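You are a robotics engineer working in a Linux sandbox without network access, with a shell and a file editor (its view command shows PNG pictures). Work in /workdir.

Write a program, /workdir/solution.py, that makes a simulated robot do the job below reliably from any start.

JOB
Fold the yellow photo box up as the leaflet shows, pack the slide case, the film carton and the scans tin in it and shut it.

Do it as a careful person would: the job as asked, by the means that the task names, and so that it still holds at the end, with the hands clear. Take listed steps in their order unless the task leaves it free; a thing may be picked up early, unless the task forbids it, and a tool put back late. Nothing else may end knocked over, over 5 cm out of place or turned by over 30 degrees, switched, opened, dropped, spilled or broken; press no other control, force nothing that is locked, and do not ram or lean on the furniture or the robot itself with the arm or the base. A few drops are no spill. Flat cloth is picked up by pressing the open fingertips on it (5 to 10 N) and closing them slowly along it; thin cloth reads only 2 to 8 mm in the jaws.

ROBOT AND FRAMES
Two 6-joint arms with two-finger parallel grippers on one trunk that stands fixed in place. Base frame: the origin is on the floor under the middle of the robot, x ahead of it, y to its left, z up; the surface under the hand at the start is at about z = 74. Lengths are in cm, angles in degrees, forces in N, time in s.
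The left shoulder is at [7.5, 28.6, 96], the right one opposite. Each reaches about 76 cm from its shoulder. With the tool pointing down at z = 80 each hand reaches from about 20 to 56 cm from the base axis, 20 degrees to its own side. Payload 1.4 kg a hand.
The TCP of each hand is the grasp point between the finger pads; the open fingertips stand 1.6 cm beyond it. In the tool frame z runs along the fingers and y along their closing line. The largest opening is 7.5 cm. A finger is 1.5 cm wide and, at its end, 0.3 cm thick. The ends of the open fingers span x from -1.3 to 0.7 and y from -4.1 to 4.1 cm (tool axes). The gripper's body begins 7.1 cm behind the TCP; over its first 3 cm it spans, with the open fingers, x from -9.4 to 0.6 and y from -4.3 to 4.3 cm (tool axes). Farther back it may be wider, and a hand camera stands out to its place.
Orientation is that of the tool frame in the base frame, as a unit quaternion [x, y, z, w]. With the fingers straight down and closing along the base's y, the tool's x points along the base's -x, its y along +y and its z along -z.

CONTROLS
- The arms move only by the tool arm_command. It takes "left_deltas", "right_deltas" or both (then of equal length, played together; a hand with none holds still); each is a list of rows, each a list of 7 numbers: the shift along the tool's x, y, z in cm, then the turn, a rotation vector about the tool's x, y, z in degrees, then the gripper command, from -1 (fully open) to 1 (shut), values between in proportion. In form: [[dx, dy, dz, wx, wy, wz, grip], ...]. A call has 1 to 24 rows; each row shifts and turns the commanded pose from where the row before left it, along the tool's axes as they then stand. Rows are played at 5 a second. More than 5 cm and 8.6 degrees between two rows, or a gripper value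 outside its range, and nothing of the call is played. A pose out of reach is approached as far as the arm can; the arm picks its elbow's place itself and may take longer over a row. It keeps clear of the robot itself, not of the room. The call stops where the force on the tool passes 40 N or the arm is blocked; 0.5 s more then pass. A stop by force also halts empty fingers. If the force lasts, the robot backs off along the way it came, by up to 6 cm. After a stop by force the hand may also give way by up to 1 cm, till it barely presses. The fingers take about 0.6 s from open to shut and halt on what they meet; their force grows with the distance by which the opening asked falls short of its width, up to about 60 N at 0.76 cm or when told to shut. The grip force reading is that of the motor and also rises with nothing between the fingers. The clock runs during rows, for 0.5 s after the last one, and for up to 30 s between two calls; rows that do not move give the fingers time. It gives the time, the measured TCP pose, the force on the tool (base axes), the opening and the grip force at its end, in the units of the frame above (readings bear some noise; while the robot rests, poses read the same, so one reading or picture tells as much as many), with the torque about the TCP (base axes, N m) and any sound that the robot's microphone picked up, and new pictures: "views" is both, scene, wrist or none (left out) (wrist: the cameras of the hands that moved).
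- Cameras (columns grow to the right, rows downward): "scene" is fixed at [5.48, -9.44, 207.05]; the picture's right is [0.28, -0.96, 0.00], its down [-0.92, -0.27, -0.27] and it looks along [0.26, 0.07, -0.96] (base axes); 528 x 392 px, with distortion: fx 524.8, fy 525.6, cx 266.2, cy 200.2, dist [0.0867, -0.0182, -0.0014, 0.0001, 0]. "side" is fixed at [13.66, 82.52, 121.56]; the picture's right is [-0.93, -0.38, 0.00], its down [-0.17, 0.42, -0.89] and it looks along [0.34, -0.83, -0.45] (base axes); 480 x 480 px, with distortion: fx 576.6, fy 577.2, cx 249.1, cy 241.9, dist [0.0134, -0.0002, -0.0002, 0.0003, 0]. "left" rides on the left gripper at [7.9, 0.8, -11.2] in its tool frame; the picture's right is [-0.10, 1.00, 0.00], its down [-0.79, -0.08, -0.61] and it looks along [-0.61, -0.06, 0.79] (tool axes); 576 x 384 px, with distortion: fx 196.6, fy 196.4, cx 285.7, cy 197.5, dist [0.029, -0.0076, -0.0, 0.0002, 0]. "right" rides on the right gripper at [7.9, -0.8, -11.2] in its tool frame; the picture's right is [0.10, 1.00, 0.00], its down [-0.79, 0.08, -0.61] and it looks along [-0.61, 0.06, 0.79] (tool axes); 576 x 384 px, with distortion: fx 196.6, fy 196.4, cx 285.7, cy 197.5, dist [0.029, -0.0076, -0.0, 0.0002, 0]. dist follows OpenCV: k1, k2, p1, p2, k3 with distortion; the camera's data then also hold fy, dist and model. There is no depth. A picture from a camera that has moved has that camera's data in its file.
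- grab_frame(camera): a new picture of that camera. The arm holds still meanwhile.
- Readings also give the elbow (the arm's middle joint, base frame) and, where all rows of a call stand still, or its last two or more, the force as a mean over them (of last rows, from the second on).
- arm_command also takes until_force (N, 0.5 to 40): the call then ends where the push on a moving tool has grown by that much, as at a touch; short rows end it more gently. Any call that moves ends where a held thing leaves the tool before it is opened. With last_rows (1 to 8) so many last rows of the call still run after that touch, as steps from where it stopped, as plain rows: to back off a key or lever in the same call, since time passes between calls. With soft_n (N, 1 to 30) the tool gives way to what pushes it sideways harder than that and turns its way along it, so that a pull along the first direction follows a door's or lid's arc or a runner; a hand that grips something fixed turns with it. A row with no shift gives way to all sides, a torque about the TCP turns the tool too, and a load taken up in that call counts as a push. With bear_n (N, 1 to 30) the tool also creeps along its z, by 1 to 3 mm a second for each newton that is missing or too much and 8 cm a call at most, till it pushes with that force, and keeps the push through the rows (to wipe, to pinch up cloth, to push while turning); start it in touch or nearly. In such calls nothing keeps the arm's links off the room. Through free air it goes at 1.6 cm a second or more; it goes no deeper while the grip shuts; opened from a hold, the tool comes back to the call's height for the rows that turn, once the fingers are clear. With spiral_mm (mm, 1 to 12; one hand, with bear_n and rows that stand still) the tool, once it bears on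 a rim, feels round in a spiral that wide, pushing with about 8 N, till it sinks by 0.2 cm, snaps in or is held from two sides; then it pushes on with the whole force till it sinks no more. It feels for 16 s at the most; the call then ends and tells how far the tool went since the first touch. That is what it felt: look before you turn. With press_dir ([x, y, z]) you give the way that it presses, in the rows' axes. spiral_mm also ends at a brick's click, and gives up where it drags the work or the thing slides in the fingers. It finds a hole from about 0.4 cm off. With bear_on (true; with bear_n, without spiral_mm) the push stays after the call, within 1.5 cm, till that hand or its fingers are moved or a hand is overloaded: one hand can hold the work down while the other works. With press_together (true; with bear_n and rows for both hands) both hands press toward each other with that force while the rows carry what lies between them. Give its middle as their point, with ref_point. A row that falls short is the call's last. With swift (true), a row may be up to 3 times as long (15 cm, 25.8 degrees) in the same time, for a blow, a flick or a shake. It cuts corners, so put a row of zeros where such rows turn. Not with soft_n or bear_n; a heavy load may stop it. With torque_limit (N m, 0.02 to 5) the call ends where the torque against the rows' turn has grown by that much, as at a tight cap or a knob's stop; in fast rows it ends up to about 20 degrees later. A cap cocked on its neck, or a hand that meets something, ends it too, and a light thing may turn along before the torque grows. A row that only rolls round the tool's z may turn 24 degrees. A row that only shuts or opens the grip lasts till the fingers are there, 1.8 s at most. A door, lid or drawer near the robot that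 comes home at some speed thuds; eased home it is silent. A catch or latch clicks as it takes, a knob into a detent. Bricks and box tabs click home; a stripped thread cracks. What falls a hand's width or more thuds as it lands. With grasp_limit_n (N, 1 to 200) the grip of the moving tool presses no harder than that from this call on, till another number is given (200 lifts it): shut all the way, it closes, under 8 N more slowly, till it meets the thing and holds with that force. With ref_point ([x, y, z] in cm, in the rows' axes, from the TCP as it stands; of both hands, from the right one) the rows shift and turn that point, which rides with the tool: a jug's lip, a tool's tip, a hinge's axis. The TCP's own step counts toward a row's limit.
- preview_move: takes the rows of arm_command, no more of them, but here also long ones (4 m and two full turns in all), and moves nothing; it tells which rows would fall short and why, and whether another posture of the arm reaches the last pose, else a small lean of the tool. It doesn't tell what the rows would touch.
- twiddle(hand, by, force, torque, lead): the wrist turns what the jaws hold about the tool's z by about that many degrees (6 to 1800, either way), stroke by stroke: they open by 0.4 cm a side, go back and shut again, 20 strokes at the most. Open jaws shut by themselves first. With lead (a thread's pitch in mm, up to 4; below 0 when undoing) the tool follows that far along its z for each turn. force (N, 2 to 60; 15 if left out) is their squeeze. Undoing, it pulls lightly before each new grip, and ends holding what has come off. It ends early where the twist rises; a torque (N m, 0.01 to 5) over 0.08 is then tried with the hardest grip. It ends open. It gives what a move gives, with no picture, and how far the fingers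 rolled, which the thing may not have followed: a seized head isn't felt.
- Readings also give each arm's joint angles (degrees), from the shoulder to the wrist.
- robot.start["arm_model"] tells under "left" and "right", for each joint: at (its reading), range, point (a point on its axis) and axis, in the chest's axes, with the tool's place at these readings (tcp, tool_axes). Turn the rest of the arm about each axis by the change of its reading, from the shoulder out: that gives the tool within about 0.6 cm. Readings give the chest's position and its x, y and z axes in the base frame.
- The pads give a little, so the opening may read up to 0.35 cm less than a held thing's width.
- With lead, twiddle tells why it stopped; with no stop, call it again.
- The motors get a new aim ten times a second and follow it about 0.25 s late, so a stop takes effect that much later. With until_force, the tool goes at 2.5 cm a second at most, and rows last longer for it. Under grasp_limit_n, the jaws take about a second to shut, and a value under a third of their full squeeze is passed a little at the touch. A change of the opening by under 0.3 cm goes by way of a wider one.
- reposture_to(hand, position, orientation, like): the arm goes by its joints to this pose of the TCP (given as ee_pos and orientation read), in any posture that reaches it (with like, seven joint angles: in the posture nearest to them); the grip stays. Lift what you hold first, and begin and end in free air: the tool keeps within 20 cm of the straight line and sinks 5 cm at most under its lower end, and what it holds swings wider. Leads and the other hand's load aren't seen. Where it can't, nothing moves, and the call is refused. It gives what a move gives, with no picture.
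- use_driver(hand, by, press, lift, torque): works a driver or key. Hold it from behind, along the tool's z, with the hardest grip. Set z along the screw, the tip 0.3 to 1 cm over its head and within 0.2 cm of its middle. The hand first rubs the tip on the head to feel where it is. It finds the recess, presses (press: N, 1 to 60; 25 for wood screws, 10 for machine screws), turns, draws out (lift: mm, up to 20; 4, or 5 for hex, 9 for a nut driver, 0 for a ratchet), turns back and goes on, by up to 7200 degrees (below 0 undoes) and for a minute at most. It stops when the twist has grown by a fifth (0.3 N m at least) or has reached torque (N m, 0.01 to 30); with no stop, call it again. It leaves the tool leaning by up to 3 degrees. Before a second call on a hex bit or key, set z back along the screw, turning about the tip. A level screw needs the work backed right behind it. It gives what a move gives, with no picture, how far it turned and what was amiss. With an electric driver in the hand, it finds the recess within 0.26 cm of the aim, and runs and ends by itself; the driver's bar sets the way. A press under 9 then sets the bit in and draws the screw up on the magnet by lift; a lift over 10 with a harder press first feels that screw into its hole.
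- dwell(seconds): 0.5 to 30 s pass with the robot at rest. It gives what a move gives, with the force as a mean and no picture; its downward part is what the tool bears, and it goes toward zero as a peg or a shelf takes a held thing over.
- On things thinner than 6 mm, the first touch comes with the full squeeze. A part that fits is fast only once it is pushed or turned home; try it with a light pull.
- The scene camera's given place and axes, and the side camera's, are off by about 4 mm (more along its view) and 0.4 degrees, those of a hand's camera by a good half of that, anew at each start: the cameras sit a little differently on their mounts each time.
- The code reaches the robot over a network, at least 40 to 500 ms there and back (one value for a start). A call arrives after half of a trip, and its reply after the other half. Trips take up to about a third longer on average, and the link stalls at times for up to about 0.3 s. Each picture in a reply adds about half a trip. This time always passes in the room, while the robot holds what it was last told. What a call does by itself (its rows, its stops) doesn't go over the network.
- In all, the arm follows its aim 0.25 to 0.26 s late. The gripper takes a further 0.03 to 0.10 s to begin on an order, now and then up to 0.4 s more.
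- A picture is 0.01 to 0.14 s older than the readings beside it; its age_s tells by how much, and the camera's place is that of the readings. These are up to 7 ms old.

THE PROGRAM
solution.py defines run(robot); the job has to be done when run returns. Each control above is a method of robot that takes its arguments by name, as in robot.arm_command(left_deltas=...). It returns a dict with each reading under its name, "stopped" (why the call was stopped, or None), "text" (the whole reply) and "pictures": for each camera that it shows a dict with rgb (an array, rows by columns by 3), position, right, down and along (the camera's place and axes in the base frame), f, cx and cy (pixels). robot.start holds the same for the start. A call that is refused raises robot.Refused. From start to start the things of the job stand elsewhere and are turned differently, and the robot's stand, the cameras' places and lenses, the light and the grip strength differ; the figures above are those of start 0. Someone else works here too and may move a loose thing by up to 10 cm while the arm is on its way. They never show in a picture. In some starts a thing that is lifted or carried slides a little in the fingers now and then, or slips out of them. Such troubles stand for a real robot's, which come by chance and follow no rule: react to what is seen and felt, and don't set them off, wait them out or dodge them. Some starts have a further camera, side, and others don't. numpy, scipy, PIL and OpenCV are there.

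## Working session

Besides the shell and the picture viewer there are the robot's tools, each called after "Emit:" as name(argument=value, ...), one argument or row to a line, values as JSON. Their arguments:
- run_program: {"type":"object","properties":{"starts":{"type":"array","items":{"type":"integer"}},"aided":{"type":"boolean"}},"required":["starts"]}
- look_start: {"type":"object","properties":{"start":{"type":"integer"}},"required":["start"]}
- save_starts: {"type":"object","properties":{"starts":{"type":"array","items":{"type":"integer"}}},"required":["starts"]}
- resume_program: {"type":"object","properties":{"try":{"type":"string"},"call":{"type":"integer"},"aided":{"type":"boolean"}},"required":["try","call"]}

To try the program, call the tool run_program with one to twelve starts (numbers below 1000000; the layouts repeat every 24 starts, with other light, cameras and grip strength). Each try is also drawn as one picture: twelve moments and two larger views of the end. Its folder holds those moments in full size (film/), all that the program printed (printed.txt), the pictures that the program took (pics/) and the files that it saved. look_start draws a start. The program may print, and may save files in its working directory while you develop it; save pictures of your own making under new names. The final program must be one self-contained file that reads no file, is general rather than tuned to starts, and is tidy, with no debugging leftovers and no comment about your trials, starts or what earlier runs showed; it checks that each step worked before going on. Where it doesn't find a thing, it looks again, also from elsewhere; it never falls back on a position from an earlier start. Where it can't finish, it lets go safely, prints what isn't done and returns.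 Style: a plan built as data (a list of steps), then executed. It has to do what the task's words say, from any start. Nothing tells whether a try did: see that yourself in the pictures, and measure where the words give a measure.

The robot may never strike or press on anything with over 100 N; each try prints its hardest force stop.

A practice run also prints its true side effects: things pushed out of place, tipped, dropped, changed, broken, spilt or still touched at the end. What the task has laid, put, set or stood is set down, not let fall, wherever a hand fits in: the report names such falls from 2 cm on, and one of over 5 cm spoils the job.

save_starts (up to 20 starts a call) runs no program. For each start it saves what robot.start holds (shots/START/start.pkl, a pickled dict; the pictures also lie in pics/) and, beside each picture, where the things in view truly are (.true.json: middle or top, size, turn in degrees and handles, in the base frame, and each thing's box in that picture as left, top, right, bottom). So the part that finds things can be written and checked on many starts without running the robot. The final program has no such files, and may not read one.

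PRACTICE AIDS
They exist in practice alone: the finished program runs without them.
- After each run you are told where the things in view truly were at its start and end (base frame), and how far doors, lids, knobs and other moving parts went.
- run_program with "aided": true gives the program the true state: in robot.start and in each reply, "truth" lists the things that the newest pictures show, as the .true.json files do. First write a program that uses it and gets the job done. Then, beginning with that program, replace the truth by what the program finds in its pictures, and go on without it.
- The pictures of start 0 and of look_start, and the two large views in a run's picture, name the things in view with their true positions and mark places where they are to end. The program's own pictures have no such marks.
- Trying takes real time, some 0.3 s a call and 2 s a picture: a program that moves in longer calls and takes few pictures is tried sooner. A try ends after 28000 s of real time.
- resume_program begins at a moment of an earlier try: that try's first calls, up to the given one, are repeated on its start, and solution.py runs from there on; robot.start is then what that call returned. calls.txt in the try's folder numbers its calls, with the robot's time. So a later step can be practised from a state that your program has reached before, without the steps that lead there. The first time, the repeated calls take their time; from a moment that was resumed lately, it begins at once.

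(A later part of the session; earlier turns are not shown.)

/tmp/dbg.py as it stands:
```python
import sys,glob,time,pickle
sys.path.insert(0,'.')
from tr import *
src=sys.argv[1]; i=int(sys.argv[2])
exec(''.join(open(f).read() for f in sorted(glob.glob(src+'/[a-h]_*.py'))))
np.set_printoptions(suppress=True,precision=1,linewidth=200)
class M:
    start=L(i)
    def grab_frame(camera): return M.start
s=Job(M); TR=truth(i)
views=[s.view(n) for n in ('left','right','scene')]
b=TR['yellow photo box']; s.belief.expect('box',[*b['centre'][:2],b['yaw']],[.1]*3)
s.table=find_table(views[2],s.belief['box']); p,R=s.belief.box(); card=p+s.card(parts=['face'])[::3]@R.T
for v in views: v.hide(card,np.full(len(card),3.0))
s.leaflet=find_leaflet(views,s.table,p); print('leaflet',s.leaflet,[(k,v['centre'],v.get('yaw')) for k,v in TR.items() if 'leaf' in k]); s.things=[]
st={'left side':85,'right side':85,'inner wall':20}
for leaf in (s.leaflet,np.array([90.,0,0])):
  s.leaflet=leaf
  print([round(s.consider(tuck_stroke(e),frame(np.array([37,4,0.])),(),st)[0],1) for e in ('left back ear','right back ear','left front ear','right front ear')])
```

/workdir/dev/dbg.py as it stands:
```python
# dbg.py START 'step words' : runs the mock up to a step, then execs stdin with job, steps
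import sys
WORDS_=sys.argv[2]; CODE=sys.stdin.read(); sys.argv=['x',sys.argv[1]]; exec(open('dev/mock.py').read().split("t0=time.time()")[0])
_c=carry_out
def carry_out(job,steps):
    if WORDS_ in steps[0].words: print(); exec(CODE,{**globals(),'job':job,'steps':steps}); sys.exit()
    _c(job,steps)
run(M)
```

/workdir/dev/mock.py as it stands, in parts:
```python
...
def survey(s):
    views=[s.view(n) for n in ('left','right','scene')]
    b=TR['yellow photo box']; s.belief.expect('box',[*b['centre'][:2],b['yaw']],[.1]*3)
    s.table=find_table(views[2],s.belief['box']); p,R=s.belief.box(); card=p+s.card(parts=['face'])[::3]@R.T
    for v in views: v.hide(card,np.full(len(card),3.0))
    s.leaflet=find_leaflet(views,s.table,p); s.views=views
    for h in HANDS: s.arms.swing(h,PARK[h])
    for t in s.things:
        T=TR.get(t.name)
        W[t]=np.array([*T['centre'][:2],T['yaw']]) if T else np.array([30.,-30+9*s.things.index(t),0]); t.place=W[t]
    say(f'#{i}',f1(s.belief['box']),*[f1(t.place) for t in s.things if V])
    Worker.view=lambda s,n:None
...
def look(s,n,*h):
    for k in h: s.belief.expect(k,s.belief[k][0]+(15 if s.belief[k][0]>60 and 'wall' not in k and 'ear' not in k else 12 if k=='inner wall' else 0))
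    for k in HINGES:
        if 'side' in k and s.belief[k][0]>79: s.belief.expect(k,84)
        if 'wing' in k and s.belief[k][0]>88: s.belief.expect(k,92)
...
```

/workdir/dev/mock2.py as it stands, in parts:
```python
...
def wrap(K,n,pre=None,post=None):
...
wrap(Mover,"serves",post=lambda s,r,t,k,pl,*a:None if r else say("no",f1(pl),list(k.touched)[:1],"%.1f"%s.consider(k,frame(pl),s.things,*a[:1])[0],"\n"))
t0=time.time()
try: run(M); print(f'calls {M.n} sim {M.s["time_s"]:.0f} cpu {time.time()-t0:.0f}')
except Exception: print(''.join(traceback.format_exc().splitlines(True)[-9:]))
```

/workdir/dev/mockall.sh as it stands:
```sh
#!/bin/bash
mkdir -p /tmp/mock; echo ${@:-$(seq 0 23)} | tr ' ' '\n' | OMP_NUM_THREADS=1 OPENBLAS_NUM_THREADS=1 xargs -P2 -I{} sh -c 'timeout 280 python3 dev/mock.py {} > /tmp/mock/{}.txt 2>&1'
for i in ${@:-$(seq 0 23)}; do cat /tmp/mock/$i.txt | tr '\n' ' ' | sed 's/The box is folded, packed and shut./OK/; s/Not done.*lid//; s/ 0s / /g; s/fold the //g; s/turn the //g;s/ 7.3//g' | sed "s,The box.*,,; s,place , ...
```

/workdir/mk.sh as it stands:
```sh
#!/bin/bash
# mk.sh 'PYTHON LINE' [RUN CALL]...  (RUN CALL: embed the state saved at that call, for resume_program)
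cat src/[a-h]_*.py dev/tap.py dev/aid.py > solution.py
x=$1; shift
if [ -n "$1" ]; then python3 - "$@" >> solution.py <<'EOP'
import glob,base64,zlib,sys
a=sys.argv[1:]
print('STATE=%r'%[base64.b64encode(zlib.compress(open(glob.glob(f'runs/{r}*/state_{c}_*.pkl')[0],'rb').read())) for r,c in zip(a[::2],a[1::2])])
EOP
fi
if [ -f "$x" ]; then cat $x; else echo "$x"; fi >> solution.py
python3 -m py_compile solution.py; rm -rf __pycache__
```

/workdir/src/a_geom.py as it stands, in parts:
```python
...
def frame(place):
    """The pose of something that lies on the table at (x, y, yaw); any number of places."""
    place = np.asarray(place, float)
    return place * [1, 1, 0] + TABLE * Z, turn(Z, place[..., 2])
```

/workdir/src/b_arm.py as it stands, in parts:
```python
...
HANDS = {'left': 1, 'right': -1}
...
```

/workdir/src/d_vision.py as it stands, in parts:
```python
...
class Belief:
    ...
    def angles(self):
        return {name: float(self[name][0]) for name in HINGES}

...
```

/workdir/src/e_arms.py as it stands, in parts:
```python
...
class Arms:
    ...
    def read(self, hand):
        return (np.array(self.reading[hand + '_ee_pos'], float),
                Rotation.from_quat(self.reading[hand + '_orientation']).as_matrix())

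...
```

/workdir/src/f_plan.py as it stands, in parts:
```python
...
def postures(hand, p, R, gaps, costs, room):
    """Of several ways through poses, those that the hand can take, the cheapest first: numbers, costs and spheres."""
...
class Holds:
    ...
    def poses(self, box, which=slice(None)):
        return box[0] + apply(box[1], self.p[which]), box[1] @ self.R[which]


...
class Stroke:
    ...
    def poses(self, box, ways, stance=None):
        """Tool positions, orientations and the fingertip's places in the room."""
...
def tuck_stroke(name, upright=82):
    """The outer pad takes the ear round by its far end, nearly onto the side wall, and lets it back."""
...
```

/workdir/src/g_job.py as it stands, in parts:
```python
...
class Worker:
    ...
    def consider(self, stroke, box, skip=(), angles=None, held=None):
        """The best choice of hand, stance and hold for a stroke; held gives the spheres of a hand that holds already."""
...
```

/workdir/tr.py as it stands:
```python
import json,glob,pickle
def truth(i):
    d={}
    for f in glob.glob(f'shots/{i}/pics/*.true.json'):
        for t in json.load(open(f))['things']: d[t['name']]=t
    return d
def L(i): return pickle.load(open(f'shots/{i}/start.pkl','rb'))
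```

```bash
cd /workdir && python3 - <<'EOF'
s=open('/tmp/dbg.py').read()
s=s[:s.index('for leaf in')]+'''E=('left back ear','right back ear','left front ear','right front ear')
for leaf in (s.leaflet,np.array([90.,0,0])):
  s.leaflet=leaf
  for ang in (80,84,87):
    print(src,ang,[round(float(s.consider(tuck_stroke(e),frame(np.array([37,4,0.])),(),{'left side':ang,'right side':ang,'inner wall':20,**{k:88 for k in E[:n]}})[0]),1) for n,e in enumerate(E)])
'''
open('/tmp/dbg.py','w').write(s)
EOF
for i in 14; do python3 /tmp/dbg.py src_049 $i > /tmp/a.txt & python3 /tmp/dbg.py src $i; wait; cat /tmp/a.txt; done; OMP_NUM_THREADS=1 timeout 100 python3 dev/mock2.py 14 v | head -12 | cut -c1-250
```

```text
leaflet [59.7 15.3 -1.8] []
src 80 [1.0, 1.2, 1.1, 1.8]
src 84 [1.0, 1.2, 1.1, 1.8]
src 87 [1.0, 1.2, 1.2, 1.8]
src 80 [1.0, 1.2, 1.1, 1.8]
src 84 [1.0, 1.2, 1.1, 1.8]
src 87 [1.0, 1.2, 1.2, 1.8]
leaflet [60.3 15.  -0.9] []
src_049 80 [1.0, 1.2, 1.1, 1.8]
src_049 84 [1.0, 1.2, 1.1, 1.8]
src_049 87 [1.0, 1.2, 1.2, 1.8]
src_049 80 [1.0, 1.2, 1.1, 1.8]
src_049 84 [1.0, 1.2, 1.1, 1.8]
src_049 87 [1.0, 1.2, 1.2, 1.8]
#14 [35 21 19] [37 -10 15] [28 -6 -72] [30 -22 98]
== fold the right side up 5.0
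   cost 0.0 left 0.0s
== fold the left side up 51.900000000000006
   cost 1.2 left 0.0s
== lift the edge of the inner wall 99.59999999999995
   cost 0.3 left 0.0s
== turn the left back ear in 131.8999999999999
reloc turn the left back ear in [35 21 19] inf [inf, inf, inf] True [37 -10 15] [28 -6 -72] [30 -22 98] None
no [35 21 19] ['left back ear'] inf 

no [36 10 -15] ['left front ear'] inf Exception ignored on flushing sys.stdout:
BrokenPipeError: [Errno 32] Broken pipe
```

```bash
cd /workdir && python3 - <<'EOF'
s=open('dev/mock.py').read()
s=s.replace('t0=time.time()\ntry','''def dbg(s,steps):
    print({k:round(v) for k,v in s.belief.angles().items() if abs(v)>.5},s.belief['left','joints'])
    st={}
    for k in steps[:4]:
        box=frame(np.array([37,4,0.])); p,R,_=k.stroke.poses(box,k.stroke.ways,k.stroke.stances)
        room=s.room([*k.stroke.touched,*s.things],[st],box); hr=s.room(s.things,[st],box); hp,hR=k.stroke.holds.poses(box)
        print(k.words,[(h,postures(h,p,R,k.stroke.ways[:,4],k.stroke.costs,room)[1][:3],len(postures(h,hp[:,None],hR[:,None],0.,k.stroke.holds.costs,hr)[0])) for h in HANDS],s.consider(k.stroke,box,s.things,st)[0]); st={**st,**k.leaves}
    sys.exit()
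wrap(Mover,'find_place',pre=dbg)
t0=time.time()\ntry''')
open('dev/mock2.py','w').write(s)
EOF
python3 dev/mock2.py 14; sed -i 's#src/\[#src_049/[#' dev/mock2.py; python3 dev/mock2.py 14
```

```text
#14 [35 21 19] {'inner wall': 46, 'left side': 84, 'right side': 84} [ 0.   0.4  0.3  0.  -0.3  0.3]
turn the left back ear in [('left', array([0. , 0.2, 0.4]), 750), ('right', array([0.4, 0.4, 0.4]), 811)] 1.045921883608925
turn the right back ear in [('left', array([0. , 0. , 0.4]), 748), ('right', array([], dtype=float64), 798)] 1.2120337067497429
turn the left front ear in [('left', array([0.4, 0.4, 0.4]), 590), ('right', array([1.7, 2.9]), 332)] 3.028597636035878
turn the right front ear in [('left', array([], dtype=float64), 576), ('right', array([], dtype=float64), 333)] inf
#14 [35 21 19] {'inner wall': 46, 'left side': 84, 'right side': 84} [ 0.  0.  0. -1.  0.  0.]
turn the left back ear in [('left', array([0. , 0.2, 0.4]), 753), ('right', array([0.4, 0.4, 0.4]), 812)] 1.0459222146268095
turn the right back ear in [('left', array([0. , 0. , 0.4]), 751), ('right', array([], dtype=float64), 799)] 1.2120336974085781
turn the left front ear in [('left', array([0.4, 0.4, 0.4]), 590), ('right', array([1.7, 2.9]), 336)] 3.028597636035878
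turn the right front ear in [('left', array([], dtype=float64), 576), ('right', array([], dtype=float64), 337)] inf
```

```bash
cd /workdir && grep -h "== turn the left back ear" runs/04[89]_*/log.txt | grep -o "IW=[0-9]*" | tr '\n' ' '; sed -i "s/else 12 if k=='inner wall' else 0/else -12 if k=='inner wall' and s.belief[k][0]>25 else 0/" dev/mock.py; sed -i 's/s.leaflet=find_leaflet(views,s.table,p); s.views=views/s.leaflet=find_leaflet(views,s.table,p) if i!=13 else np.array([53.3,10,6.2]); s.views=views/' dev/mock.py;  W=420 timeout 400 dev/mockall.sh 13 14 18 9 5 0
```

```text
IW=22 IW=20 IW=24 IW=25 IW=22 IW=24 IW=25 IW=26 IW=21 IW=22 IW=28 IW=22 IW=25 IW=21 IW=20 IW=20 IW=20 IW=23 IW=22 IW=24 #13 [36 14 22] <left back ear in [34 8 5] 6s Afir[40 -26] Ascr[44 -36] c <left wing up [32 4 -5] c Pslr Pfir Pscr OK calls 406 sim 821 cpu 22 

#14 [35 21 19] <left back ear in [37 4 0] 10s Aslr[38 -30] Afir[50 -28] c Pslr Pfir Pscr OK calls 395 sim 801 cpu 23 

#18 [40 18 36] <left back ear in [38 4 0] 11s Aslr[38 -28] Afir[50 -28] c Pslr Pfir Pscr OK calls 396 sim 810 cpu 22 

#9 [43 6 -11] <right back ear in [37 4 0] 9s Aslr[30 -30] c Pslr Pfir Pscr OK calls 395 sim 808 cpu 17 

#5 [41 11 -24] <left front ear in [38 4 0] 11s Aslr[30 -42] c Pslr Pfir Pscr OK calls 395 sim 808 cpu 21 

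#0 [34 6 -9] <left side up [40 4 -5] 8s Aslr[34 -30] c <left wing up [46 2 15] c <back wall up [37 6 0] c Pslr Pfir Pscr OK calls 413 sim 834 cpu 20 
```

```bash
cd /workdir && ./mk.sh "VERB=True" && python3 -c "import ast;ast.parse(open('solution.py').read())" && rm -rf src_052 && cp -r src src_052
```

```text
(no output)
```

Emit:
run_program(
  starts=[48,49,50,51,52,53,56,60,61,63,69,70],
  aided=true,
)

```text
start 48: the program ran to its end; ended at 905 s after 483 calls; force stops 7, the hardest at 65 N; side effects: none; picture: runs/052_start48/film.png
truly, at the start (base frame, cm): yellow photo box middle [33.5, 5.9, 74.1], turned -9.0 degrees; slide case middle [34.4, -20.0, 75.1], turned 19.0 degrees; yellow photo box inside top [33.5, 6.1, 74.3], turned -9.0 degrees; film carton middle [58.0, -15.9, 75.9], turned 160.0 degrees; scans tin middle [49.2, -23.4, 74.9], turned 42.0 degrees; yellow photo box back wall middle [35.2, 16.1, 74.1], turned to -0.0 degrees (shut 90.0, open 0.0); yellow photo box left side middle [22.3, 7.8, 74.1], turned to -0.0 degrees (shut 90.0, open 0.0); yellow photo box front wall middle [31.8, -4.2, 74.1], turned to -0.0 degrees (shut 90.0, open 0.0); yellow photo box inner wall middle [30.9, -10.1, 74.1], turned to -0.0 degrees (shut 90.0, open 0.0); yellow photo box right side middle [44.7, 4.1, 74.1], turned to -0.0 degrees (shut 90.0, open 0.0); yellow photo box wall top middle [31.3, -7.2, 74.1], turned to -0.0 degrees (shut 90.0, open 0.0); yellow photo box left back ear middle [24.0, 17.9, 74.1], turned to 0.0 degrees (shut 90.0, open 0.0); yellow photo box left front ear middle [20.7, -2.3, 74.1], turned to -0.0 degrees (shut 90.0, open 0.0); yellow photo box right back ear middle [46.3, 14.2, 74.1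], turned to 0.0 degrees (shut 90.0, open 0.0); yellow photo box right front ear middle [43.0, -6.0, 74.1], turned to -0.0 degrees (shut 90.0, open 0.0); yellow photo box lid middle [36.8, 25.8, 74.1], turned to 0.0 degrees (shut 90.0, open 0.0)
truly, at the end (base frame, cm): yellow photo box middle [37.0, 5.7, 74.1], turned 3.0 degrees; slide case middle [33.6, 5.8, 75.4], turned -87.0 degrees; yellow photo box inside top [37.0, 5.9, 74.3], turned 3.0 degrees; film carton middle [40.2, 9.5, 76.2], turned -178.0 degrees; scans tin middle [41.0, 3.4, 75.2], turned 136.0 degrees; yellow photo box left back ear middle [31.0, 12.8, 76.8], turned to 89.5 degrees (shut 90.0, open 0.0); yellow photo box back wall middle [36.7, 13.5, 76.8], turned to 88.4 degrees (shut 90.0, open 0.0); yellow photo box right back ear middle [42.4, 13.3, 76.8], turned to 89.5 degrees (shut 90.0, open 0.0); yellow photo box left lid wing middle [28.9, 5.8, 77.1], turned to 92.6 degrees (shut 90.0, open 0.0); yellow photo box lid middle [37.0, 6.4, 79.1], turned to 94.3 degrees (shut 90.0, open 0.0); yellow photo box left side middle [28.4, 5.3, 76.8], turned to 89.7 degrees (shut 90.0, open 0.0)
truly, parts that move: yellow photo box back wall turns from 90 (shut) to 0 (open) degrees: -0 at the start, -1.8 to 90.6 on the way, 88.4 at the end; yellow photo box left side turns from 90 (shut) to 0 (open) degrees: -0 at the start, -0 to 139.7 on the way, 89.7 at the end; yellow photo box front wall turns from 90 (shut) to 0 (open) degrees: -0 at the start, -0.4 to 91.5 on the way, 89.5 at the end; yellow photo box inner wall turns from 90 (shut) to 0 (open) degrees: -0 at the start, -0 to 109 on the way, 90.1 at the end; yellow photo box right side turns from 90 (shut) to 0 (open) degrees: -0 at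 the start, -0 to 143.3 on the way, 89.7 at the end; yellow photo box wall top turns from 90 (shut) to 0 (open) degrees: -0 at the start, -0.7 to 90.2 on the way, 89.2 at the end; yellow photo box left back ear turns from 90 (shut) to 0 (open) degrees: 0 at the start, -9.8 to 171.5 on the way, 89.5 at the end; yellow photo box left front ear turns from 90 (shut) to 0 (open) degrees: -0 at the start, -9.9 to 171.8 on the way, 89.6 at the end
The box is folded, packed and shut.

start 49: the program ran to its end; ended at 955 s after 478 calls; force stops 1, the hardest at 40 N; side effects: none; picture: runs/052_start49/film.png
truly, at the start (base frame, cm): yellow photo box middle [43.2, 7.8, 74.1], turned -19.0 degrees; slide case middle [55.5, -15.4, 75.1], turned 57.0 degrees; yellow photo box inside top [43.3, 8.0, 74.3], turned -19.0 degrees; film carton middle [42.4, -25.9, 75.9], turned -18.0 degrees; scans tin middle [32.9, -29.0, 74.9], turned 31.0 degrees; yellow photo box left front ear middle [29.2, 1.7, 74.1], turned to -0.0 degrees (shut 90.0, open 0.0); yellow photo box left side middle [32.5, 11.5, 74.1], turned to -0.0 degrees (shut 90.0, open 0.0); yellow photo box front wall middle [39.9, -2.0, 74.1], turned to -0.0 degrees (shut 90.0, open 0.0); yellow photo box wall top middle [38.9, -4.8, 74.1], turned to -0.0 degrees (shut 90.0, open 0.0); yellow photo box inner wall middle [38.0, -7.6, 74.1], turned to -0.0 degrees (shut 90.0, open 0.0); yellow photo box left back ear middle [35.8, 21.2, 74.1], turned to 0.0 degrees (shut 90.0, open 0.0); yellow photo box back wall middle [46.5, 17.6, 74.1], turned to -0.0 degrees (shut 90.0, open 0.0); yellow photo box right front ear middle [50.6, -5.5, 74.1], turned to -0.0 degrees (shut 90.0, open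 0.0); yellow photo box right side middle [53.9, 4.2, 74.1], turned to -0.0 degrees (shut 90.0, open 0.0); yellow photo box left lid wing middle [40.1, 30.5, 74.1], turned to 0.0 degrees (shut 90.0, open 0.0); yellow photo box right back ear middle [57.2, 13.9, 74.1], turned to 0.0 degrees (shut 90.0, open 0.0)
truly, at the end (base frame, cm): yellow photo box middle [37.1, 5.6, 74.1], turned 4.0 degrees; slide case middle [33.6, 5.6, 75.4], turned 95.0 degrees; yellow photo box inside top [37.1, 5.8, 74.3], turned 4.0 degrees; film carton middle [40.4, 9.2, 76.2], turned 4.0 degrees; scans tin middle [41.2, 3.2, 75.2], turned 99.0 degrees; yellow photo box left back ear middle [30.9, 12.4, 76.8], turned to 92.4 degrees (shut 90.0, open 0.0); yellow photo box back wall middle [36.5, 13.4, 76.8], turned to 88.0 degrees (shut 90.0, open 0.0); yellow photo box right back ear middle [42.3, 13.4, 76.8], turned to 89.5 degrees (shut 90.0, open 0.0); yellow photo box lid middle [37.1, 6.3, 79.1], turned to 94.6 degrees (shut 90.0, open 0.0); yellow photo box left lid wing middle [28.9, 5.5, 77.1], turned to 91.1 degrees (shut 90.0, open 0.0); yellow photo box left side middle [28.5, 5.0, 76.8], turned to 89.8 degrees (shut 90.0, open 0.0)
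truly, parts that move: yellow photo box left front ear turns from 90 (shut) to 0 (open) degrees: -0 at the start, -26.9 to 172 on the way, 89.6 at the end; yellow photo box left side turns from 90 (shut) to 0 (open) degrees: -0 at the start, -0 to 145.9 on the way, 89.8 at the end; yellow photo box front wall turns from 90 (shut) to 0 (open) degrees: -0 at the start, -0.2 to 91.7 on the way, 89.6 at the end; yellow photo box wall top turns from 90 (shut) to 0 (open) degrees: -0 at the start, -0.2 to 81.2 on the way, 80.1 at the end; yellow photo box inner wall turns from 90 (shut) to 0 (open) degrees: -0 at the start, -0 to 121.8 on the way, 99.1 at the end; yellow photo box left back ear turns from 90 (shut) to 0 (open) degrees: 0 at the start, -26.8 to 171.4 on the way, 92.4 at the end; yellow photo box back wall turns from 90 (shut) to 0 (open) degrees: -0 at the start, -1.2 to 90.5 on the way, 88 at the end; yellow photo box right front ear turns from 90 (shut) to 0 (open) degrees: -0 at the start, -6.9 to 166.1 on the way, 89.6 at the end
The box is folded, packed and shut.

start 50: the program ran to its end; ended at 980 s after 544 calls; force stops 5, the hardest at 44 N; side effects: none; picture: runs/052_start50/film.png
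truly, at the start (base frame, cm): yellow photo box middle [39.6, 16.5, 74.1], turned 10.0 degrees; slide case middle [30.3, -11.8, 75.1], turned 111.0 degrees; yellow photo box inside top [39.6, 16.6, 74.3], turned 10.0 degrees; film carton middle [42.8, -9.4, 75.9], turned 8.0 degrees; scans tin middle [24.3, -2.4, 74.9], turned -4.0 degrees; yellow photo box left side middle [28.5, 14.5, 74.1], turned to -0.0 degrees (shut 90.0, open 0.0); yellow photo box left front ear middle [30.3, 4.4, 74.1], turned to -0.0 degrees (shut 90.0, open 0.0); yellow photo box left back ear middle [26.7, 24.5, 74.1], turned to 0.0 degrees (shut 90.0, open 0.0); yellow photo box inner wall middle [42.5, 0.5, 74.1], turned to -0.0 degrees (shut 90.0, open 0.0); yellow photo box front wall middle [41.5, 6.3, 74.1], turned to -0.0 degrees (shut 90.0, open 0.0); yellow photo box back wall middle [37.8, 26.6, 74.1], turned to -0.0 degrees (shut 90.0, open 0.0); yellow photo box wall top middle [42.0, 3.4, 74.1], turned to -0.0 degrees (shut 90.0, open 0.0); yellow photo box right side middle [50.8, 18.5, 74.1], turned to -0.0 degrees (shut 90.0, open 0.0); yellow photo box left lid wing middle [26.0, 34.8, 74.1], turned to 0.0 degrees (shut 90.0, open 0.0); yellow photo box right front ear middle [52.6, 8.4, 74.1], turned to -0.0 degrees (shut 90.0, open 0.0); yellow photo box lid middle [36.1, 36.3, 74.1], turned to 0.0 degrees (shut 90.0, open 0.0)
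truly, at the end (base frame, cm): yellow photo box middle [34.4, 8.5, 74.1], turned 5.0 degrees; slide case middle [31.0, 8.2, 75.4], turned -84.0 degrees; yellow photo box inside top [34.3, 8.6, 74.3], turned 5.0 degrees; film carton middle [37.4, 12.1, 76.2], turned 5.0 degrees; scans tin middle [38.5, 6.0, 75.2], turned -2.0 degrees; yellow photo box left back ear middle [28.0, 15.2, 76.8], turned to 89.6 degrees (shut 90.0, open 0.0); yellow photo box back wall middle [33.6, 16.1, 76.8], turned to 89.7 degrees (shut 90.0, open 0.0); yellow photo box right back ear middle [39.4, 16.3, 76.8], turned to 89.6 degrees (shut 90.0, open 0.0); yellow photo box lid middle [34.3, 9.0, 79.1], turned to 93.0 degrees (shut 90.0, open 0.0); yellow photo box left lid wing middle [26.2, 8.0, 77.1], turned to 92.2 degrees (shut 90.0, open 0.0); yellow photo box left side middle [25.7, 7.6, 76.8], turned to 89.6 degrees (shut 90.0, open 0.0); yellow photo box right lid wing middle [42.4, 9.5, 77.1], turned to 94.1 degrees (shut 90.0, open 0.0); yellow photo box right side middle [43.0, 9.3, 76.8], turned to 89.6 degrees (shut 90.0, open 0.0)
truly, parts that move: yellow photo box left side turns from 90 (shut) to 0 (open) degrees: -0 at the start, -0 to 145.5 on the way, 89.6 at the end; yellow photo box left front ear turns from 90 (shut) to 0 (open) degrees: -0 at the start, -25.7 to 172 on the way, 89.6 at the end; yellow photo box left back ear turns from 90 (shut) to 0 (open) degrees: 0 at the start, -25.7 to 164.5 on the way, 89.6 at the end; yellow photo box inner wall turns from 90 (shut) to 0 (open) degrees: -0 at the start, -0.1 to 123.8 on the way, 100.7 at the end; yellow photo box front wall turns from 90 (shut) to 0 (open) degrees: -0 at the start, -0.2 to 90.6 on the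 way, 89.6 at the end; yellow photo box back wall turns from 90 (shut) to 0 (open) degrees: -0 at the start, -1.2 to 90.5 on the way, 89.7 at the end; yellow photo box wall top turns from 90 (shut) to 0 (open) degrees: -0 at the start, -0.8 to 80.5 on the way, 78.4 at the end; yellow photo box right side turns from 90 (shut) to 0 (open) degrees: -0 at the start, -0 to 141.3 on the way, 89.6 at the end
The box is folded, packed and shut.

start 51: the program ran to its end; ended at 985 s after 509 calls; force stops 2, the hardest at 40 N; side effects: none; picture: runs/052_start51/film.png
truly, at the start (base frame, cm): yellow photo box middle [39.9, -0.2, 74.1], turned -16.0 degrees; slide case middle [57.2, -26.7, 75.1], turned 80.0 degrees; yellow photo box inside top [39.9, -0.1, 74.3], turned -16.0 degrees; film carton middle [66.8, -15.3, 75.9], turned 178.0 degrees; scans tin middle [40.9, -25.2, 74.9], turned 67.0 degrees; yellow photo box left side middle [29.0, 2.9, 74.1], turned to -0.0 degrees (shut 90.0, open 0.0); yellow photo box inner wall middle [35.3, -15.8, 74.1], turned to -0.0 degrees (shut 90.0, open 0.0); yellow photo box left front ear middle [26.1, -6.9, 74.1], turned to -0.0 degrees (shut 90.0, open 0.0); yellow photo box left back ear middle [31.9, 12.8, 74.1], turned to 0.0 degrees (shut 90.0, open 0.0); yellow photo box wall top middle [36.1, -13.0, 74.1], turned to -0.0 degrees (shut 90.0, open 0.0); yellow photo box front wall middle [37.0, -10.2, 74.1], turned to -0.0 degrees (shut 90.0, open 0.0); yellow photo box back wall middle [42.8, 9.7, 74.1], turned to -0.0 degrees (shut 90.0, open 0.0); yellow photo box right front ear middle [47.8, -13.3, 74.1], turned to -0.0 degrees (shut 90.0, open 0.0); yellow photo box left lid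 wing middle [35.8, 22.3, 74.1], turned to 0.0 degrees (shut 90.0, open 0.0); yellow photo box lid middle [45.5, 19.1, 74.1], turned to 0.0 degrees (shut 90.0, open 0.0); yellow photo box right side middle [50.7, -3.4, 74.1], turned to -0.0 degrees (shut 90.0, open 0.0)
truly, at the end (base frame, cm): yellow photo box middle [36.8, 5.1, 74.1], turned 2.0 degrees; slide case middle [33.3, 5.5, 75.4], turned 92.0 degrees; yellow photo box inside top [36.8, 5.2, 74.3], turned 2.0 degrees; film carton middle [40.3, 8.7, 76.2], turned -179.0 degrees; scans tin middle [40.3, 2.7, 75.2], turned -139.0 degrees; yellow photo box left back ear middle [30.8, 12.2, 76.8], turned to 89.6 degrees (shut 90.0, open 0.0); yellow photo box back wall middle [36.5, 12.7, 76.8], turned to 89.5 degrees (shut 90.0, open 0.0); yellow photo box right back ear middle [42.2, 12.6, 76.8], turned to 89.6 degrees (shut 90.0, open 0.0); yellow photo box left lid wing middle [28.6, 5.1, 77.1], turned to 91.3 degrees (shut 90.0, open 0.0); yellow photo box lid middle [36.7, 5.6, 79.1], turned to 93.2 degrees (shut 90.0, open 0.0); yellow photo box left side middle [28.1, 4.7, 76.8], turned to 89.6 degrees (shut 90.0, open 0.0)
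truly, parts that move: yellow photo box left side turns from 90 (shut) to 0 (open) degrees: -0 at the start, -0 to 142.8 on the way, 89.6 at the end; yellow photo box inner wall turns from 90 (shut) to 0 (open) degrees: -0 at the start, -0 to 125.6 on the way, 98.5 at the end; yellow photo box left front ear turns from 90 (shut) to 0 (open) degrees: -0 at the start, -18 to 172 on the way, 89.6 at the end; yellow photo box left back ear turns from 90 (shut) to 0 (open) degrees: 0 at the start, -17.9 to 168.2 on the way, 89.6 at the end; yellow photo box wall top turns from 90 (shut) to 0 (open) degrees: -0 at the start, -0.7 to 81.3 on the way, 80.6 at the end; yellow photo box front wall turns from 90 (shut) to 0 (open) degrees: -0 at the start, -0.3 to 90.6 on the way, 89.5 at the end; yellow photo box back wall turns from 90 (shut) to 0 (open) degrees: -0 at the start, -1.2 to 90.5 on the way, 89.5 at the end; yellow photo box right front ear turns from 90 (shut) to 0 (open) degrees: -0 at the start, -27.9 to 165.2 on the way, 89.6 at the end
The box is folded, packed and shut.

start 52: the program ran to its end; ended at 1092 s after 553 calls; force stops 0; side effects: none; picture: runs/052_start52/film.png
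truly, at the start (base frame, cm): yellow photo box middle [46.4, 6.8, 74.1], turned -10.0 degrees; slide case middle [43.4, -26.5, 75.1], turned -178.0 degrees; yellow photo box inside top [46.4, 7.0, 74.3], turned -10.0 degrees; film carton middle [68.9, -16.6, 75.9], turned 145.0 degrees; scans tin middle [48.6, -15.7, 74.9], turned 83.0 degrees; yellow photo box left side middle [35.3, 8.9, 74.1], turned to -0.0 degrees (shut 90.0, open 0.0); yellow photo box left front ear middle [33.4, -1.2, 74.1], turned to -0.0 degrees (shut 90.0, open 0.0); yellow photo box inner wall middle [43.5, -9.2, 74.1], turned to -0.0 degrees (shut 90.0, open 0.0); yellow photo box wall top middle [44.0, -6.3, 74.1], turned to -0.0 degrees (shut 90.0, open 0.0); yellow photo box front wall middle [44.5, -3.3, 74.1], turned to -0.0 degrees (shut 90.0, open 0.0); yellow photo box left back ear middle [37.1, 18.9, 74.1], turned to 0.0 degrees (shut 90.0, open 0.0); yellow photo box right front ear middle [55.7, -5.3, 74.1], turned to -0.0 degrees (shut 90.0, open 0.0); yellow photo box back wall middle [48.3, 17.0, 74.1], turned to -0.0 degrees (shut 90.0, open 0.0); yellow photo box left lid wing middle [40.0, 28.8, 74.1], turned to 0.0 degrees (shut 90.0, open 0.0); yellow photo box right side middle [57.5, 4.8, 74.1], turned to -0.0 degrees (shut 90.0, open 0.0); yellow photo box lid middle [50.0, 26.6, 74.1], turned to 0.0 degrees (shut 90.0, open 0.0)
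truly, at the end (base frame, cm): yellow photo box middle [43.0, 2.9, 74.1], turned -9.0 degrees; slide case middle [39.3, 3.7, 75.4], turned -99.0 degrees; yellow photo box inside top [43.0, 3.0, 74.3], turned -9.0 degrees; film carton middle [47.0, 5.8, 76.2], turned 171.0 degrees; scans tin middle [46.2, -0.4, 75.2], turned -137.0 degrees; yellow photo box left back ear middle [38.6, 11.0, 76.8], turned to 90.1 degrees (shut 90.0, open 0.0); yellow photo box back wall middle [44.3, 10.5, 76.8], turned to 87.7 degrees (shut 90.0, open 0.0); yellow photo box left lid wing middle [35.1, 4.6, 77.2], turned to 91.7 degrees (shut 90.0, open 0.0); yellow photo box left side middle [34.5, 4.3, 76.8], turned to 89.7 degrees (shut 90.0, open 0.0)
truly, parts that move: yellow photo box left side turns from 90 (shut) to 0 (open) degrees: -0 at the start, -0 to 141 on the way, 89.7 at the end; yellow photo box left front ear turns from 90 (shut) to 0 (open) degrees: -0 at the start, -12.4 to 171.1 on the way, 89.6 at the end; yellow photo box inner wall turns from 90 (shut) to 0 (open) degrees: -0 at the start, -0 to 117.3 on the way, 98.1 at the end; yellow photo box wall top turns from 90 (shut) to 0 (open) degrees: -0 at the start, -0.8 to 81.6 on the way, 81 at the end; yellow photo box front wall turns from 90 (shut) to 0 (open) degrees: -0 at the start, -0.4 to 90.6 on the way, 89.5 at the end; yellow photo box left back ear turns from 90 (shut) to 0 (open) degrees: 0 at the start, -12.4 to 167.7 on the way, 90.1 at the end; yellow photo box right front ear turns from 90 (shut) to 0 (open) degrees: -0 at the start, -1.2 to 172 on the way, 89.6 at the end; yellow photo box back wall turns from 90 (shut) to 0 (open) degrees: -0 at the start, -1.2 to 90.6 on the way, 87.7 at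 the end
The box is folded, packed and shut.

start 53: the program ran to its end; ended at 818 s after 446 calls; force stops 0; side effects: none; picture: runs/052_start53/film.png
truly, at the start (base frame, cm): yellow photo box middle [41.3, 11.0, 74.1], turned -24.0 degrees; slide case middle [32.2, -14.4, 75.1], turned 19.0 degrees; yellow photo box inside top [41.4, 11.1, 74.3], turned -24.0 degrees; film carton middle [49.3, -25.3, 75.9], turned 8.0 degrees; scans tin middle [39.1, -34.0, 74.9], turned 122.0 degrees; yellow photo box left front ear middle [26.8, 6.3, 74.1], turned to -0.0 degrees (shut 90.0, open 0.0); yellow photo box left side middle [31.0, 15.6, 74.1], turned to -0.0 degrees (shut 90.0, open 0.0); yellow photo box front wall middle [37.1, 1.5, 74.1], turned to -0.0 degrees (shut 90.0, open 0.0); yellow photo box wall top middle [35.8, -1.2, 74.1], turned to -0.0 degrees (shut 90.0, open 0.0); yellow photo box inner wall middle [34.6, -3.9, 74.1], turned to -0.0 degrees (shut 90.0, open 0.0); yellow photo box left back ear middle [35.3, 25.0, 74.1], turned to 0.0 degrees (shut 90.0, open 0.0); yellow photo box right front ear middle [47.4, -3.1, 74.1], turned to -0.0 degrees (shut 90.0, open 0.0); yellow photo box back wall middle [45.6, 20.4, 74.1], turned to -0.0 degrees (shut 90.0, open 0.0); yellow photo box right side middle [51.6, 6.3, 74.1], turned to -0.0 degrees (shut 90.0, open 0.0); yellow photo box right back ear middle [55.9, 15.6, 74.1], turned to 0.0 degrees (shut 90.0, open 0.0); yellow photo box left lid wing middle [40.5, 33.8, 74.1], turned to 0.0 degrees (shut 90.0, open 0.0)
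truly, at the end (base frame, cm): yellow photo box middle [37.6, 5.0, 74.1], turned 7.0 degrees; slide case middle [33.9, 4.9, 75.4], turned 97.0 degrees; yellow photo box inside top [37.6, 5.2, 74.3], turned 7.0 degrees; film carton middle [40.6, 9.0, 76.2], turned 6.0 degrees; scans tin middle [42.1, 2.5, 75.2], turned -170.0 degrees; yellow photo box left back ear middle [31.0, 11.6, 76.8], turned to 90.3 degrees (shut 90.0, open 0.0); yellow photo box back wall middle [36.6, 12.7, 76.8], turned to 87.8 degrees (shut 90.0, open 0.0); yellow photo box right back ear middle [42.4, 13.0, 76.8], turned to 90.0 degrees (shut 90.0, open 0.0); yellow photo box lid middle [37.5, 5.7, 79.1], turned to 94.8 degrees (shut 90.0, open 0.0); yellow photo box left lid wing middle [29.5, 4.5, 77.1], turned to 91.4 degrees (shut 90.0, open 0.0); yellow photo box left side middle [29.0, 3.9, 76.8], turned to 89.7 degrees (shut 90.0, open 0.0); yellow photo box left front ear middle [32.9, -3.0, 76.8], turned to 89.6 degrees (shut 90.0, open 0.0); yellow photo box wall top middle [38.5, -2.3, 79.5], turned to 85.5 degrees (shut 90.0, open 0.0)
truly, parts that move: yellow photo box left front ear turns from 90 (shut) to 0 (open) degrees: -0 at the start, -29.4 to 171.7 on the way, 89.6 at the end; yellow photo box left side turns from 90 (shut) to 0 (open) degrees: -0 at the start, -0 to 147.2 on the way, 89.7 at the end; yellow photo box front wall turns from 90 (shut) to 0 (open) degrees: -0 at the start, -0.2 to 93.5 on the way, 89.5 at the end; yellow photo box wall top turns from 90 (shut) to 0 (open) degrees: -0 at the start, -0.7 to 96.3 on the way, 85.5 at the end; yellow photo box inner wall turns from 90 (shut) to 0 (open) degrees: -0 at the start, -0.1 to 106.6 on the way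, 93.7 at the end; yellow photo box left back ear turns from 90 (shut) to 0 (open) degrees: 0 at the start, -29.3 to 169.7 on the way, 90.3 at the end; yellow photo box right front ear turns from 90 (shut) to 0 (open) degrees: -0 at the start, -15.1 to 171.4 on the way, 89.6 at the end; yellow photo box back wall turns from 90 (shut) to 0 (open) degrees: -0 at the start, -1.7 to 90.6 on the way, 87.8 at the end
The box is folded, packed and shut.

start 56: the program ran to its end; ended at 1086 s after 543 calls; force stops 1, the hardest at 40 N; side effects: none; picture: runs/052_start56/film.png
truly, at the start (base frame, cm): yellow photo box middle [46.7, 20.6, 74.1], turned 12.0 degrees; slide case middle [71.5, -15.4, 75.1], turned -121.0 degrees; yellow photo box inside top [46.7, 20.7, 74.3], turned 12.0 degrees; film carton middle [61.6, -9.8, 75.9], turned -130.0 degrees; scans tin middle [39.9, -4.8, 74.9], turned -42.0 degrees; yellow photo box left side middle [35.7, 18.2, 74.1], turned to 0.0 degrees (shut 90.0, open 0.0); yellow photo box left back ear middle [33.5, 28.2, 74.1], turned to 0.0 degrees (shut 90.0, open 0.0); yellow photo box left front ear middle [37.9, 8.2, 74.1], turned to -0.0 degrees (shut 90.0, open 0.0); yellow photo box back wall middle [44.6, 30.7, 74.1], turned to -0.0 degrees (shut 90.0, open 0.0); yellow photo box front wall middle [48.9, 10.5, 74.1], turned to -0.0 degrees (shut 90.0, open 0.0); yellow photo box left lid wing middle [32.5, 38.4, 74.1], turned to 0.0 degrees (shut 90.0, open 0.0); yellow photo box wall top middle [49.5, 7.5, 74.1], turned to -0.0 degrees (shut 90.0, open 0.0); yellow photo box inner wall middle [50.2, 4.7, 74.1], turned to -0.0 degrees (shut 90.0, open 0.0); yellow photo box lid middle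 [42.5, 40.2, 74.1], turned to 0.0 degrees (shut 90.0, open 0.0); yellow photo box right side middle [57.8, 22.9, 74.1], turned to -0.0 degrees (shut 90.0, open 0.0); yellow photo box right back ear middle [55.6, 33.0, 74.1], turned to 0.0 degrees (shut 90.0, open 0.0)
truly, at the end (base frame, cm): yellow photo box middle [42.6, 3.8, 74.1], turned -9.0 degrees; slide case middle [39.1, 4.9, 75.4], turned -98.0 degrees; yellow photo box inside top [42.6, 4.0, 74.3], turned -9.0 degrees; film carton middle [46.6, 7.0, 76.2], turned 171.0 degrees; scans tin middle [45.8, 0.8, 75.2], turned -50.0 degrees; yellow photo box left back ear middle [38.0, 11.8, 76.8], turned to 92.2 degrees (shut 90.0, open 0.0); yellow photo box back wall middle [43.8, 11.5, 76.8], turned to 88.4 degrees (shut 90.0, open 0.0); yellow photo box left lid wing middle [34.6, 5.5, 77.1], turned to 91.2 degrees (shut 90.0, open 0.0); yellow photo box left side middle [34.0, 5.2, 76.8], turned to 89.8 degrees (shut 90.0, open 0.0)
truly, parts that move: yellow photo box left side turns from 90 (shut) to 0 (open) degrees: 0 at the start, 0 to 139.1 on the way, 89.8 at the end; yellow photo box left back ear turns from 90 (shut) to 0 (open) degrees: 0 at the start, -9.1 to 168.3 on the way, 92.2 at the end; yellow photo box left front ear turns from 90 (shut) to 0 (open) degrees: -0 at the start, -9.1 to 172 on the way, 89.6 at the end; yellow photo box back wall turns from 90 (shut) to 0 (open) degrees: -0 at the start, -1.2 to 90.6 on the way, 88.4 at the end; yellow photo box front wall turns from 90 (shut) to 0 (open) degrees: -0 at the start, -0.4 to 90.6 on the way, 89.5 at the end; yellow photo box left lid wing turns from 90 (shut) to 0 (open) degrees: 0 at the start, 0 to 156 on the way, 91.2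 at the end; yellow photo box wall top turns from 90 (shut) to 0 (open) degrees: -0 at the start, -0.8 to 81.2 on the way, 80.4 at the end; yellow photo box inner wall turns from 90 (shut) to 0 (open) degrees: -0 at the start, -0.1 to 121.4 on the way, 98.7 at the end
The box is folded, packed and shut.

start 60: the program ran to its end; ended at 891 s after 474 calls; force stops 1, the hardest at 50 N; side effects: none; picture: runs/052_start60/film.png
truly, at the start (base frame, cm): yellow photo box middle [41.0, 11.7, 74.1], turned -12.0 degrees; slide case middle [27.7, -18.0, 75.1], turned 83.0 degrees; yellow photo box inside top [41.1, 11.9, 74.3], turned -12.0 degrees; film carton middle [46.0, -22.9, 75.9], turned -20.0 degrees; scans tin middle [53.9, -10.2, 74.9], turned -138.0 degrees; yellow photo box left front ear middle [27.8, 4.1, 74.1], turned to -0.0 degrees (shut 90.0, open 0.0); yellow photo box left side middle [30.0, 14.1, 74.1], turned to -0.0 degrees (shut 90.0, open 0.0); yellow photo box front wall middle [38.9, 1.6, 74.1], turned to -0.0 degrees (shut 90.0, open 0.0); yellow photo box wall top middle [38.3, -1.3, 74.1], turned to -0.0 degrees (shut 90.0, open 0.0); yellow photo box inner wall middle [37.6, -4.2, 74.1], turned to -0.0 degrees (shut 90.0, open 0.0); yellow photo box left back ear middle [32.1, 24.1, 74.1], turned to 0.0 degrees (shut 90.0, open 0.0); yellow photo box back wall middle [43.2, 21.8, 74.1], turned to -0.0 degrees (shut 90.0, open 0.0); yellow photo box right front ear middle [49.9, -0.6, 74.1], turned to -0.0 degrees (shut 90.0, open 0.0); yellow photo box right side middle [52.1, 9.4, 74.1], turned to -0.0 degrees (shut 90.0, open 0.0); yellow photo box right back ear middle [54.2, 19.4, 74.1], turned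 to 0.0 degrees (shut 90.0, open 0.0); yellow photo box left lid wing middle [35.3, 33.9, 74.1], turned to 0.0 degrees (shut 90.0, open 0.0)
truly, at the end (base frame, cm): yellow photo box middle [36.0, 5.3, 74.1], turned 10.0 degrees; slide case middle [32.5, 4.8, 75.4], turned -79.0 degrees; yellow photo box inside top [36.0, 5.5, 74.3], turned 10.0 degrees; film carton middle [38.8, 9.5, 76.2], turned 10.0 degrees; scans tin middle [40.2, 3.7, 75.2], turned -128.0 degrees; yellow photo box back wall middle [34.6, 13.0, 76.8], turned to 88.1 degrees (shut 90.0, open 0.0); yellow photo box left back ear middle [29.1, 11.4, 76.8], turned to 91.8 degrees (shut 90.0, open 0.0); yellow photo box right back ear middle [40.3, 13.6, 76.8], turned to 89.5 degrees (shut 90.0, open 0.0); yellow photo box lid middle [35.9, 6.0, 79.1], turned to 94.4 degrees (shut 90.0, open 0.0); yellow photo box left lid wing middle [27.9, 4.3, 77.1], turned to 91.8 degrees (shut 90.0, open 0.0); yellow photo box left side middle [27.5, 3.8, 76.8], turned to 89.8 degrees (shut 90.0, open 0.0)
truly, parts that move: yellow photo box left front ear turns from 90 (shut) to 0 (open) degrees: -0 at the start, -14.4 to 171.9 on the way, 89.6 at the end; yellow photo box left side turns from 90 (shut) to 0 (open) degrees: -0 at the start, -0 to 141.6 on the way, 89.8 at the end; yellow photo box front wall turns from 90 (shut) to 0 (open) degrees: -0 at the start, -0.2 to 92.8 on the way, 89.5 at the end; yellow photo box wall top turns from 90 (shut) to 0 (open) degrees: -0 at the start, -0.7 to 94.2 on the way, 83.4 at the end; yellow photo box inner wall turns from 90 (shut) to 0 (open) degrees: -0 at the start, -0 to 108.1 on the way, 95.8 at the end; yellow photo box left back ear turns from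 90 (shut) to 0 (open) degrees: 0 at the start, -14.4 to 168.9 on the way, 91.8 at the end; yellow photo box back wall turns from 90 (shut) to 0 (open) degrees: -0 at the start, -1.2 to 90.5 on the way, 88.1 at the end; yellow photo box right front ear turns from 90 (shut) to 0 (open) degrees: -0 at the start, -28.2 to 165.5 on the way, 89.6 at the end
The box is folded, packed and shut.

start 61: the program ran to its end; ended at 1007 s after 480 calls; force stops 1, the hardest at 46 N; side effects: none; picture: runs/052_start61/film.png
truly, at the start (base frame, cm): yellow photo box middle [35.6, 13.8, 74.1], turned 22.0 degrees; slide case middle [28.4, -26.3, 75.1], turned 32.0 degrees; yellow photo box inside top [35.5, 14.0, 74.3], turned 22.0 degrees; film carton middle [29.6, -11.9, 75.9], turned -66.0 degrees; scans tin middle [43.5, -14.7, 74.9], turned -135.0 degrees; yellow photo box left side middle [25.1, 9.5, 74.1], turned to -0.0 degrees (shut 90.0, open 0.0); yellow photo box front wall middle [39.5, 4.3, 74.1], turned to -0.0 degrees (shut 90.0, open 0.0); yellow photo box left front ear middle [29.0, 0.1, 74.1], turned to -0.0 degrees (shut 90.0, open 0.0); yellow photo box wall top middle [40.6, 1.5, 74.1], turned to -0.0 degrees (shut 90.0, open 0.0); yellow photo box back wall middle [31.6, 23.4, 74.1], turned to -0.0 degrees (shut 90.0, open 0.0); yellow photo box left back ear middle [21.2, 19.0, 74.1], turned to 0.0 degrees (shut 90.0, open 0.0); yellow photo box inner wall middle [41.8, -1.2, 74.1], turned to -0.0 degrees (shut 90.0, open 0.0); yellow photo box right side middle [46.0, 18.2, 74.1], turned to -0.0 degrees (shut 90.0, open 0.0); yellow photo box right front ear middle [49.9, 8.7, 74.1], turned to -0.0 degrees (shut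 90.0, open 0.0); yellow photo box right back ear middle [42.1, 27.6, 74.1], turned to 0.0 degrees (shut 90.0, open 0.0); yellow photo box lid middle [27.9, 32.5, 74.1], turned to 0.0 degrees (shut 90.0, open 0.0)
truly, at the end (base frame, cm): yellow photo box middle [34.9, 6.0, 74.1], turned 10.0 degrees; slide case middle [31.7, 5.2, 75.4], turned 101.0 degrees; yellow photo box inside top [34.8, 6.1, 74.3], turned 10.0 degrees; film carton middle [37.8, 9.8, 76.2], turned 10.0 degrees; scans tin middle [39.3, 3.6, 75.2], turned 24.0 degrees; yellow photo box back wall middle [33.5, 13.6, 76.8], turned to 88.4 degrees (shut 90.0, open 0.0); yellow photo box left back ear middle [27.9, 12.2, 76.8], turned to 89.5 degrees (shut 90.0, open 0.0); yellow photo box right back ear middle [39.2, 14.2, 76.8], turned to 89.5 degrees (shut 90.0, open 0.0); yellow photo box lid middle [34.7, 6.6, 79.1], turned to 94.2 degrees (shut 90.0, open 0.0); yellow photo box left lid wing middle [26.8, 5.0, 77.1], turned to 91.7 degrees (shut 90.0, open 0.0); yellow photo box left side middle [26.3, 4.5, 76.8], turned to 89.7 degrees (shut 90.0, open 0.0); yellow photo box right lid wing middle [42.7, 7.8, 77.1], turned to 94.9 degrees (shut 90.0, open 0.0)
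truly, parts that move: yellow photo box left side turns from 90 (shut) to 0 (open) degrees: -0 at the start, -0 to 145.3 on the way, 89.7 at the end; yellow photo box front wall turns from 90 (shut) to 0 (open) degrees: -0 at the start, -0.2 to 90.7 on the way, 89.5 at the end; yellow photo box left front ear turns from 90 (shut) to 0 (open) degrees: -0 at the start, -25.2 to 172 on the way, 89.6 at the end; yellow photo box wall top turns from 90 (shut) to 0 (open) degrees: -0 at the start, -0.6 to 89 on the way, 88.8 at the end; yellow photo box back wall turns from 90 (shut) to 0 (open) degrees: -0 at the start, -1.2 to 90.6 on the way, 88.4 at the end; yellow photo box left back ear turns from 90 (shut) to 0 (open) degrees: 0 at the start, -25.1 to 172 on the way, 89.5 at the end; yellow photo box inner wall turns from 90 (shut) to 0 (open) degrees: -0 at the start, -0.1 to 109.1 on the way, 90.4 at the end; yellow photo box right side turns from 90 (shut) to 0 (open) degrees: -0 at the start, -0 to 141 on the way, 89.6 at the end
The box is folded, packed and shut.

start 63: the program ran to its end; ended at 1161 s after 517 calls; force stops 0; side effects: none; picture: runs/052_start63/film.png
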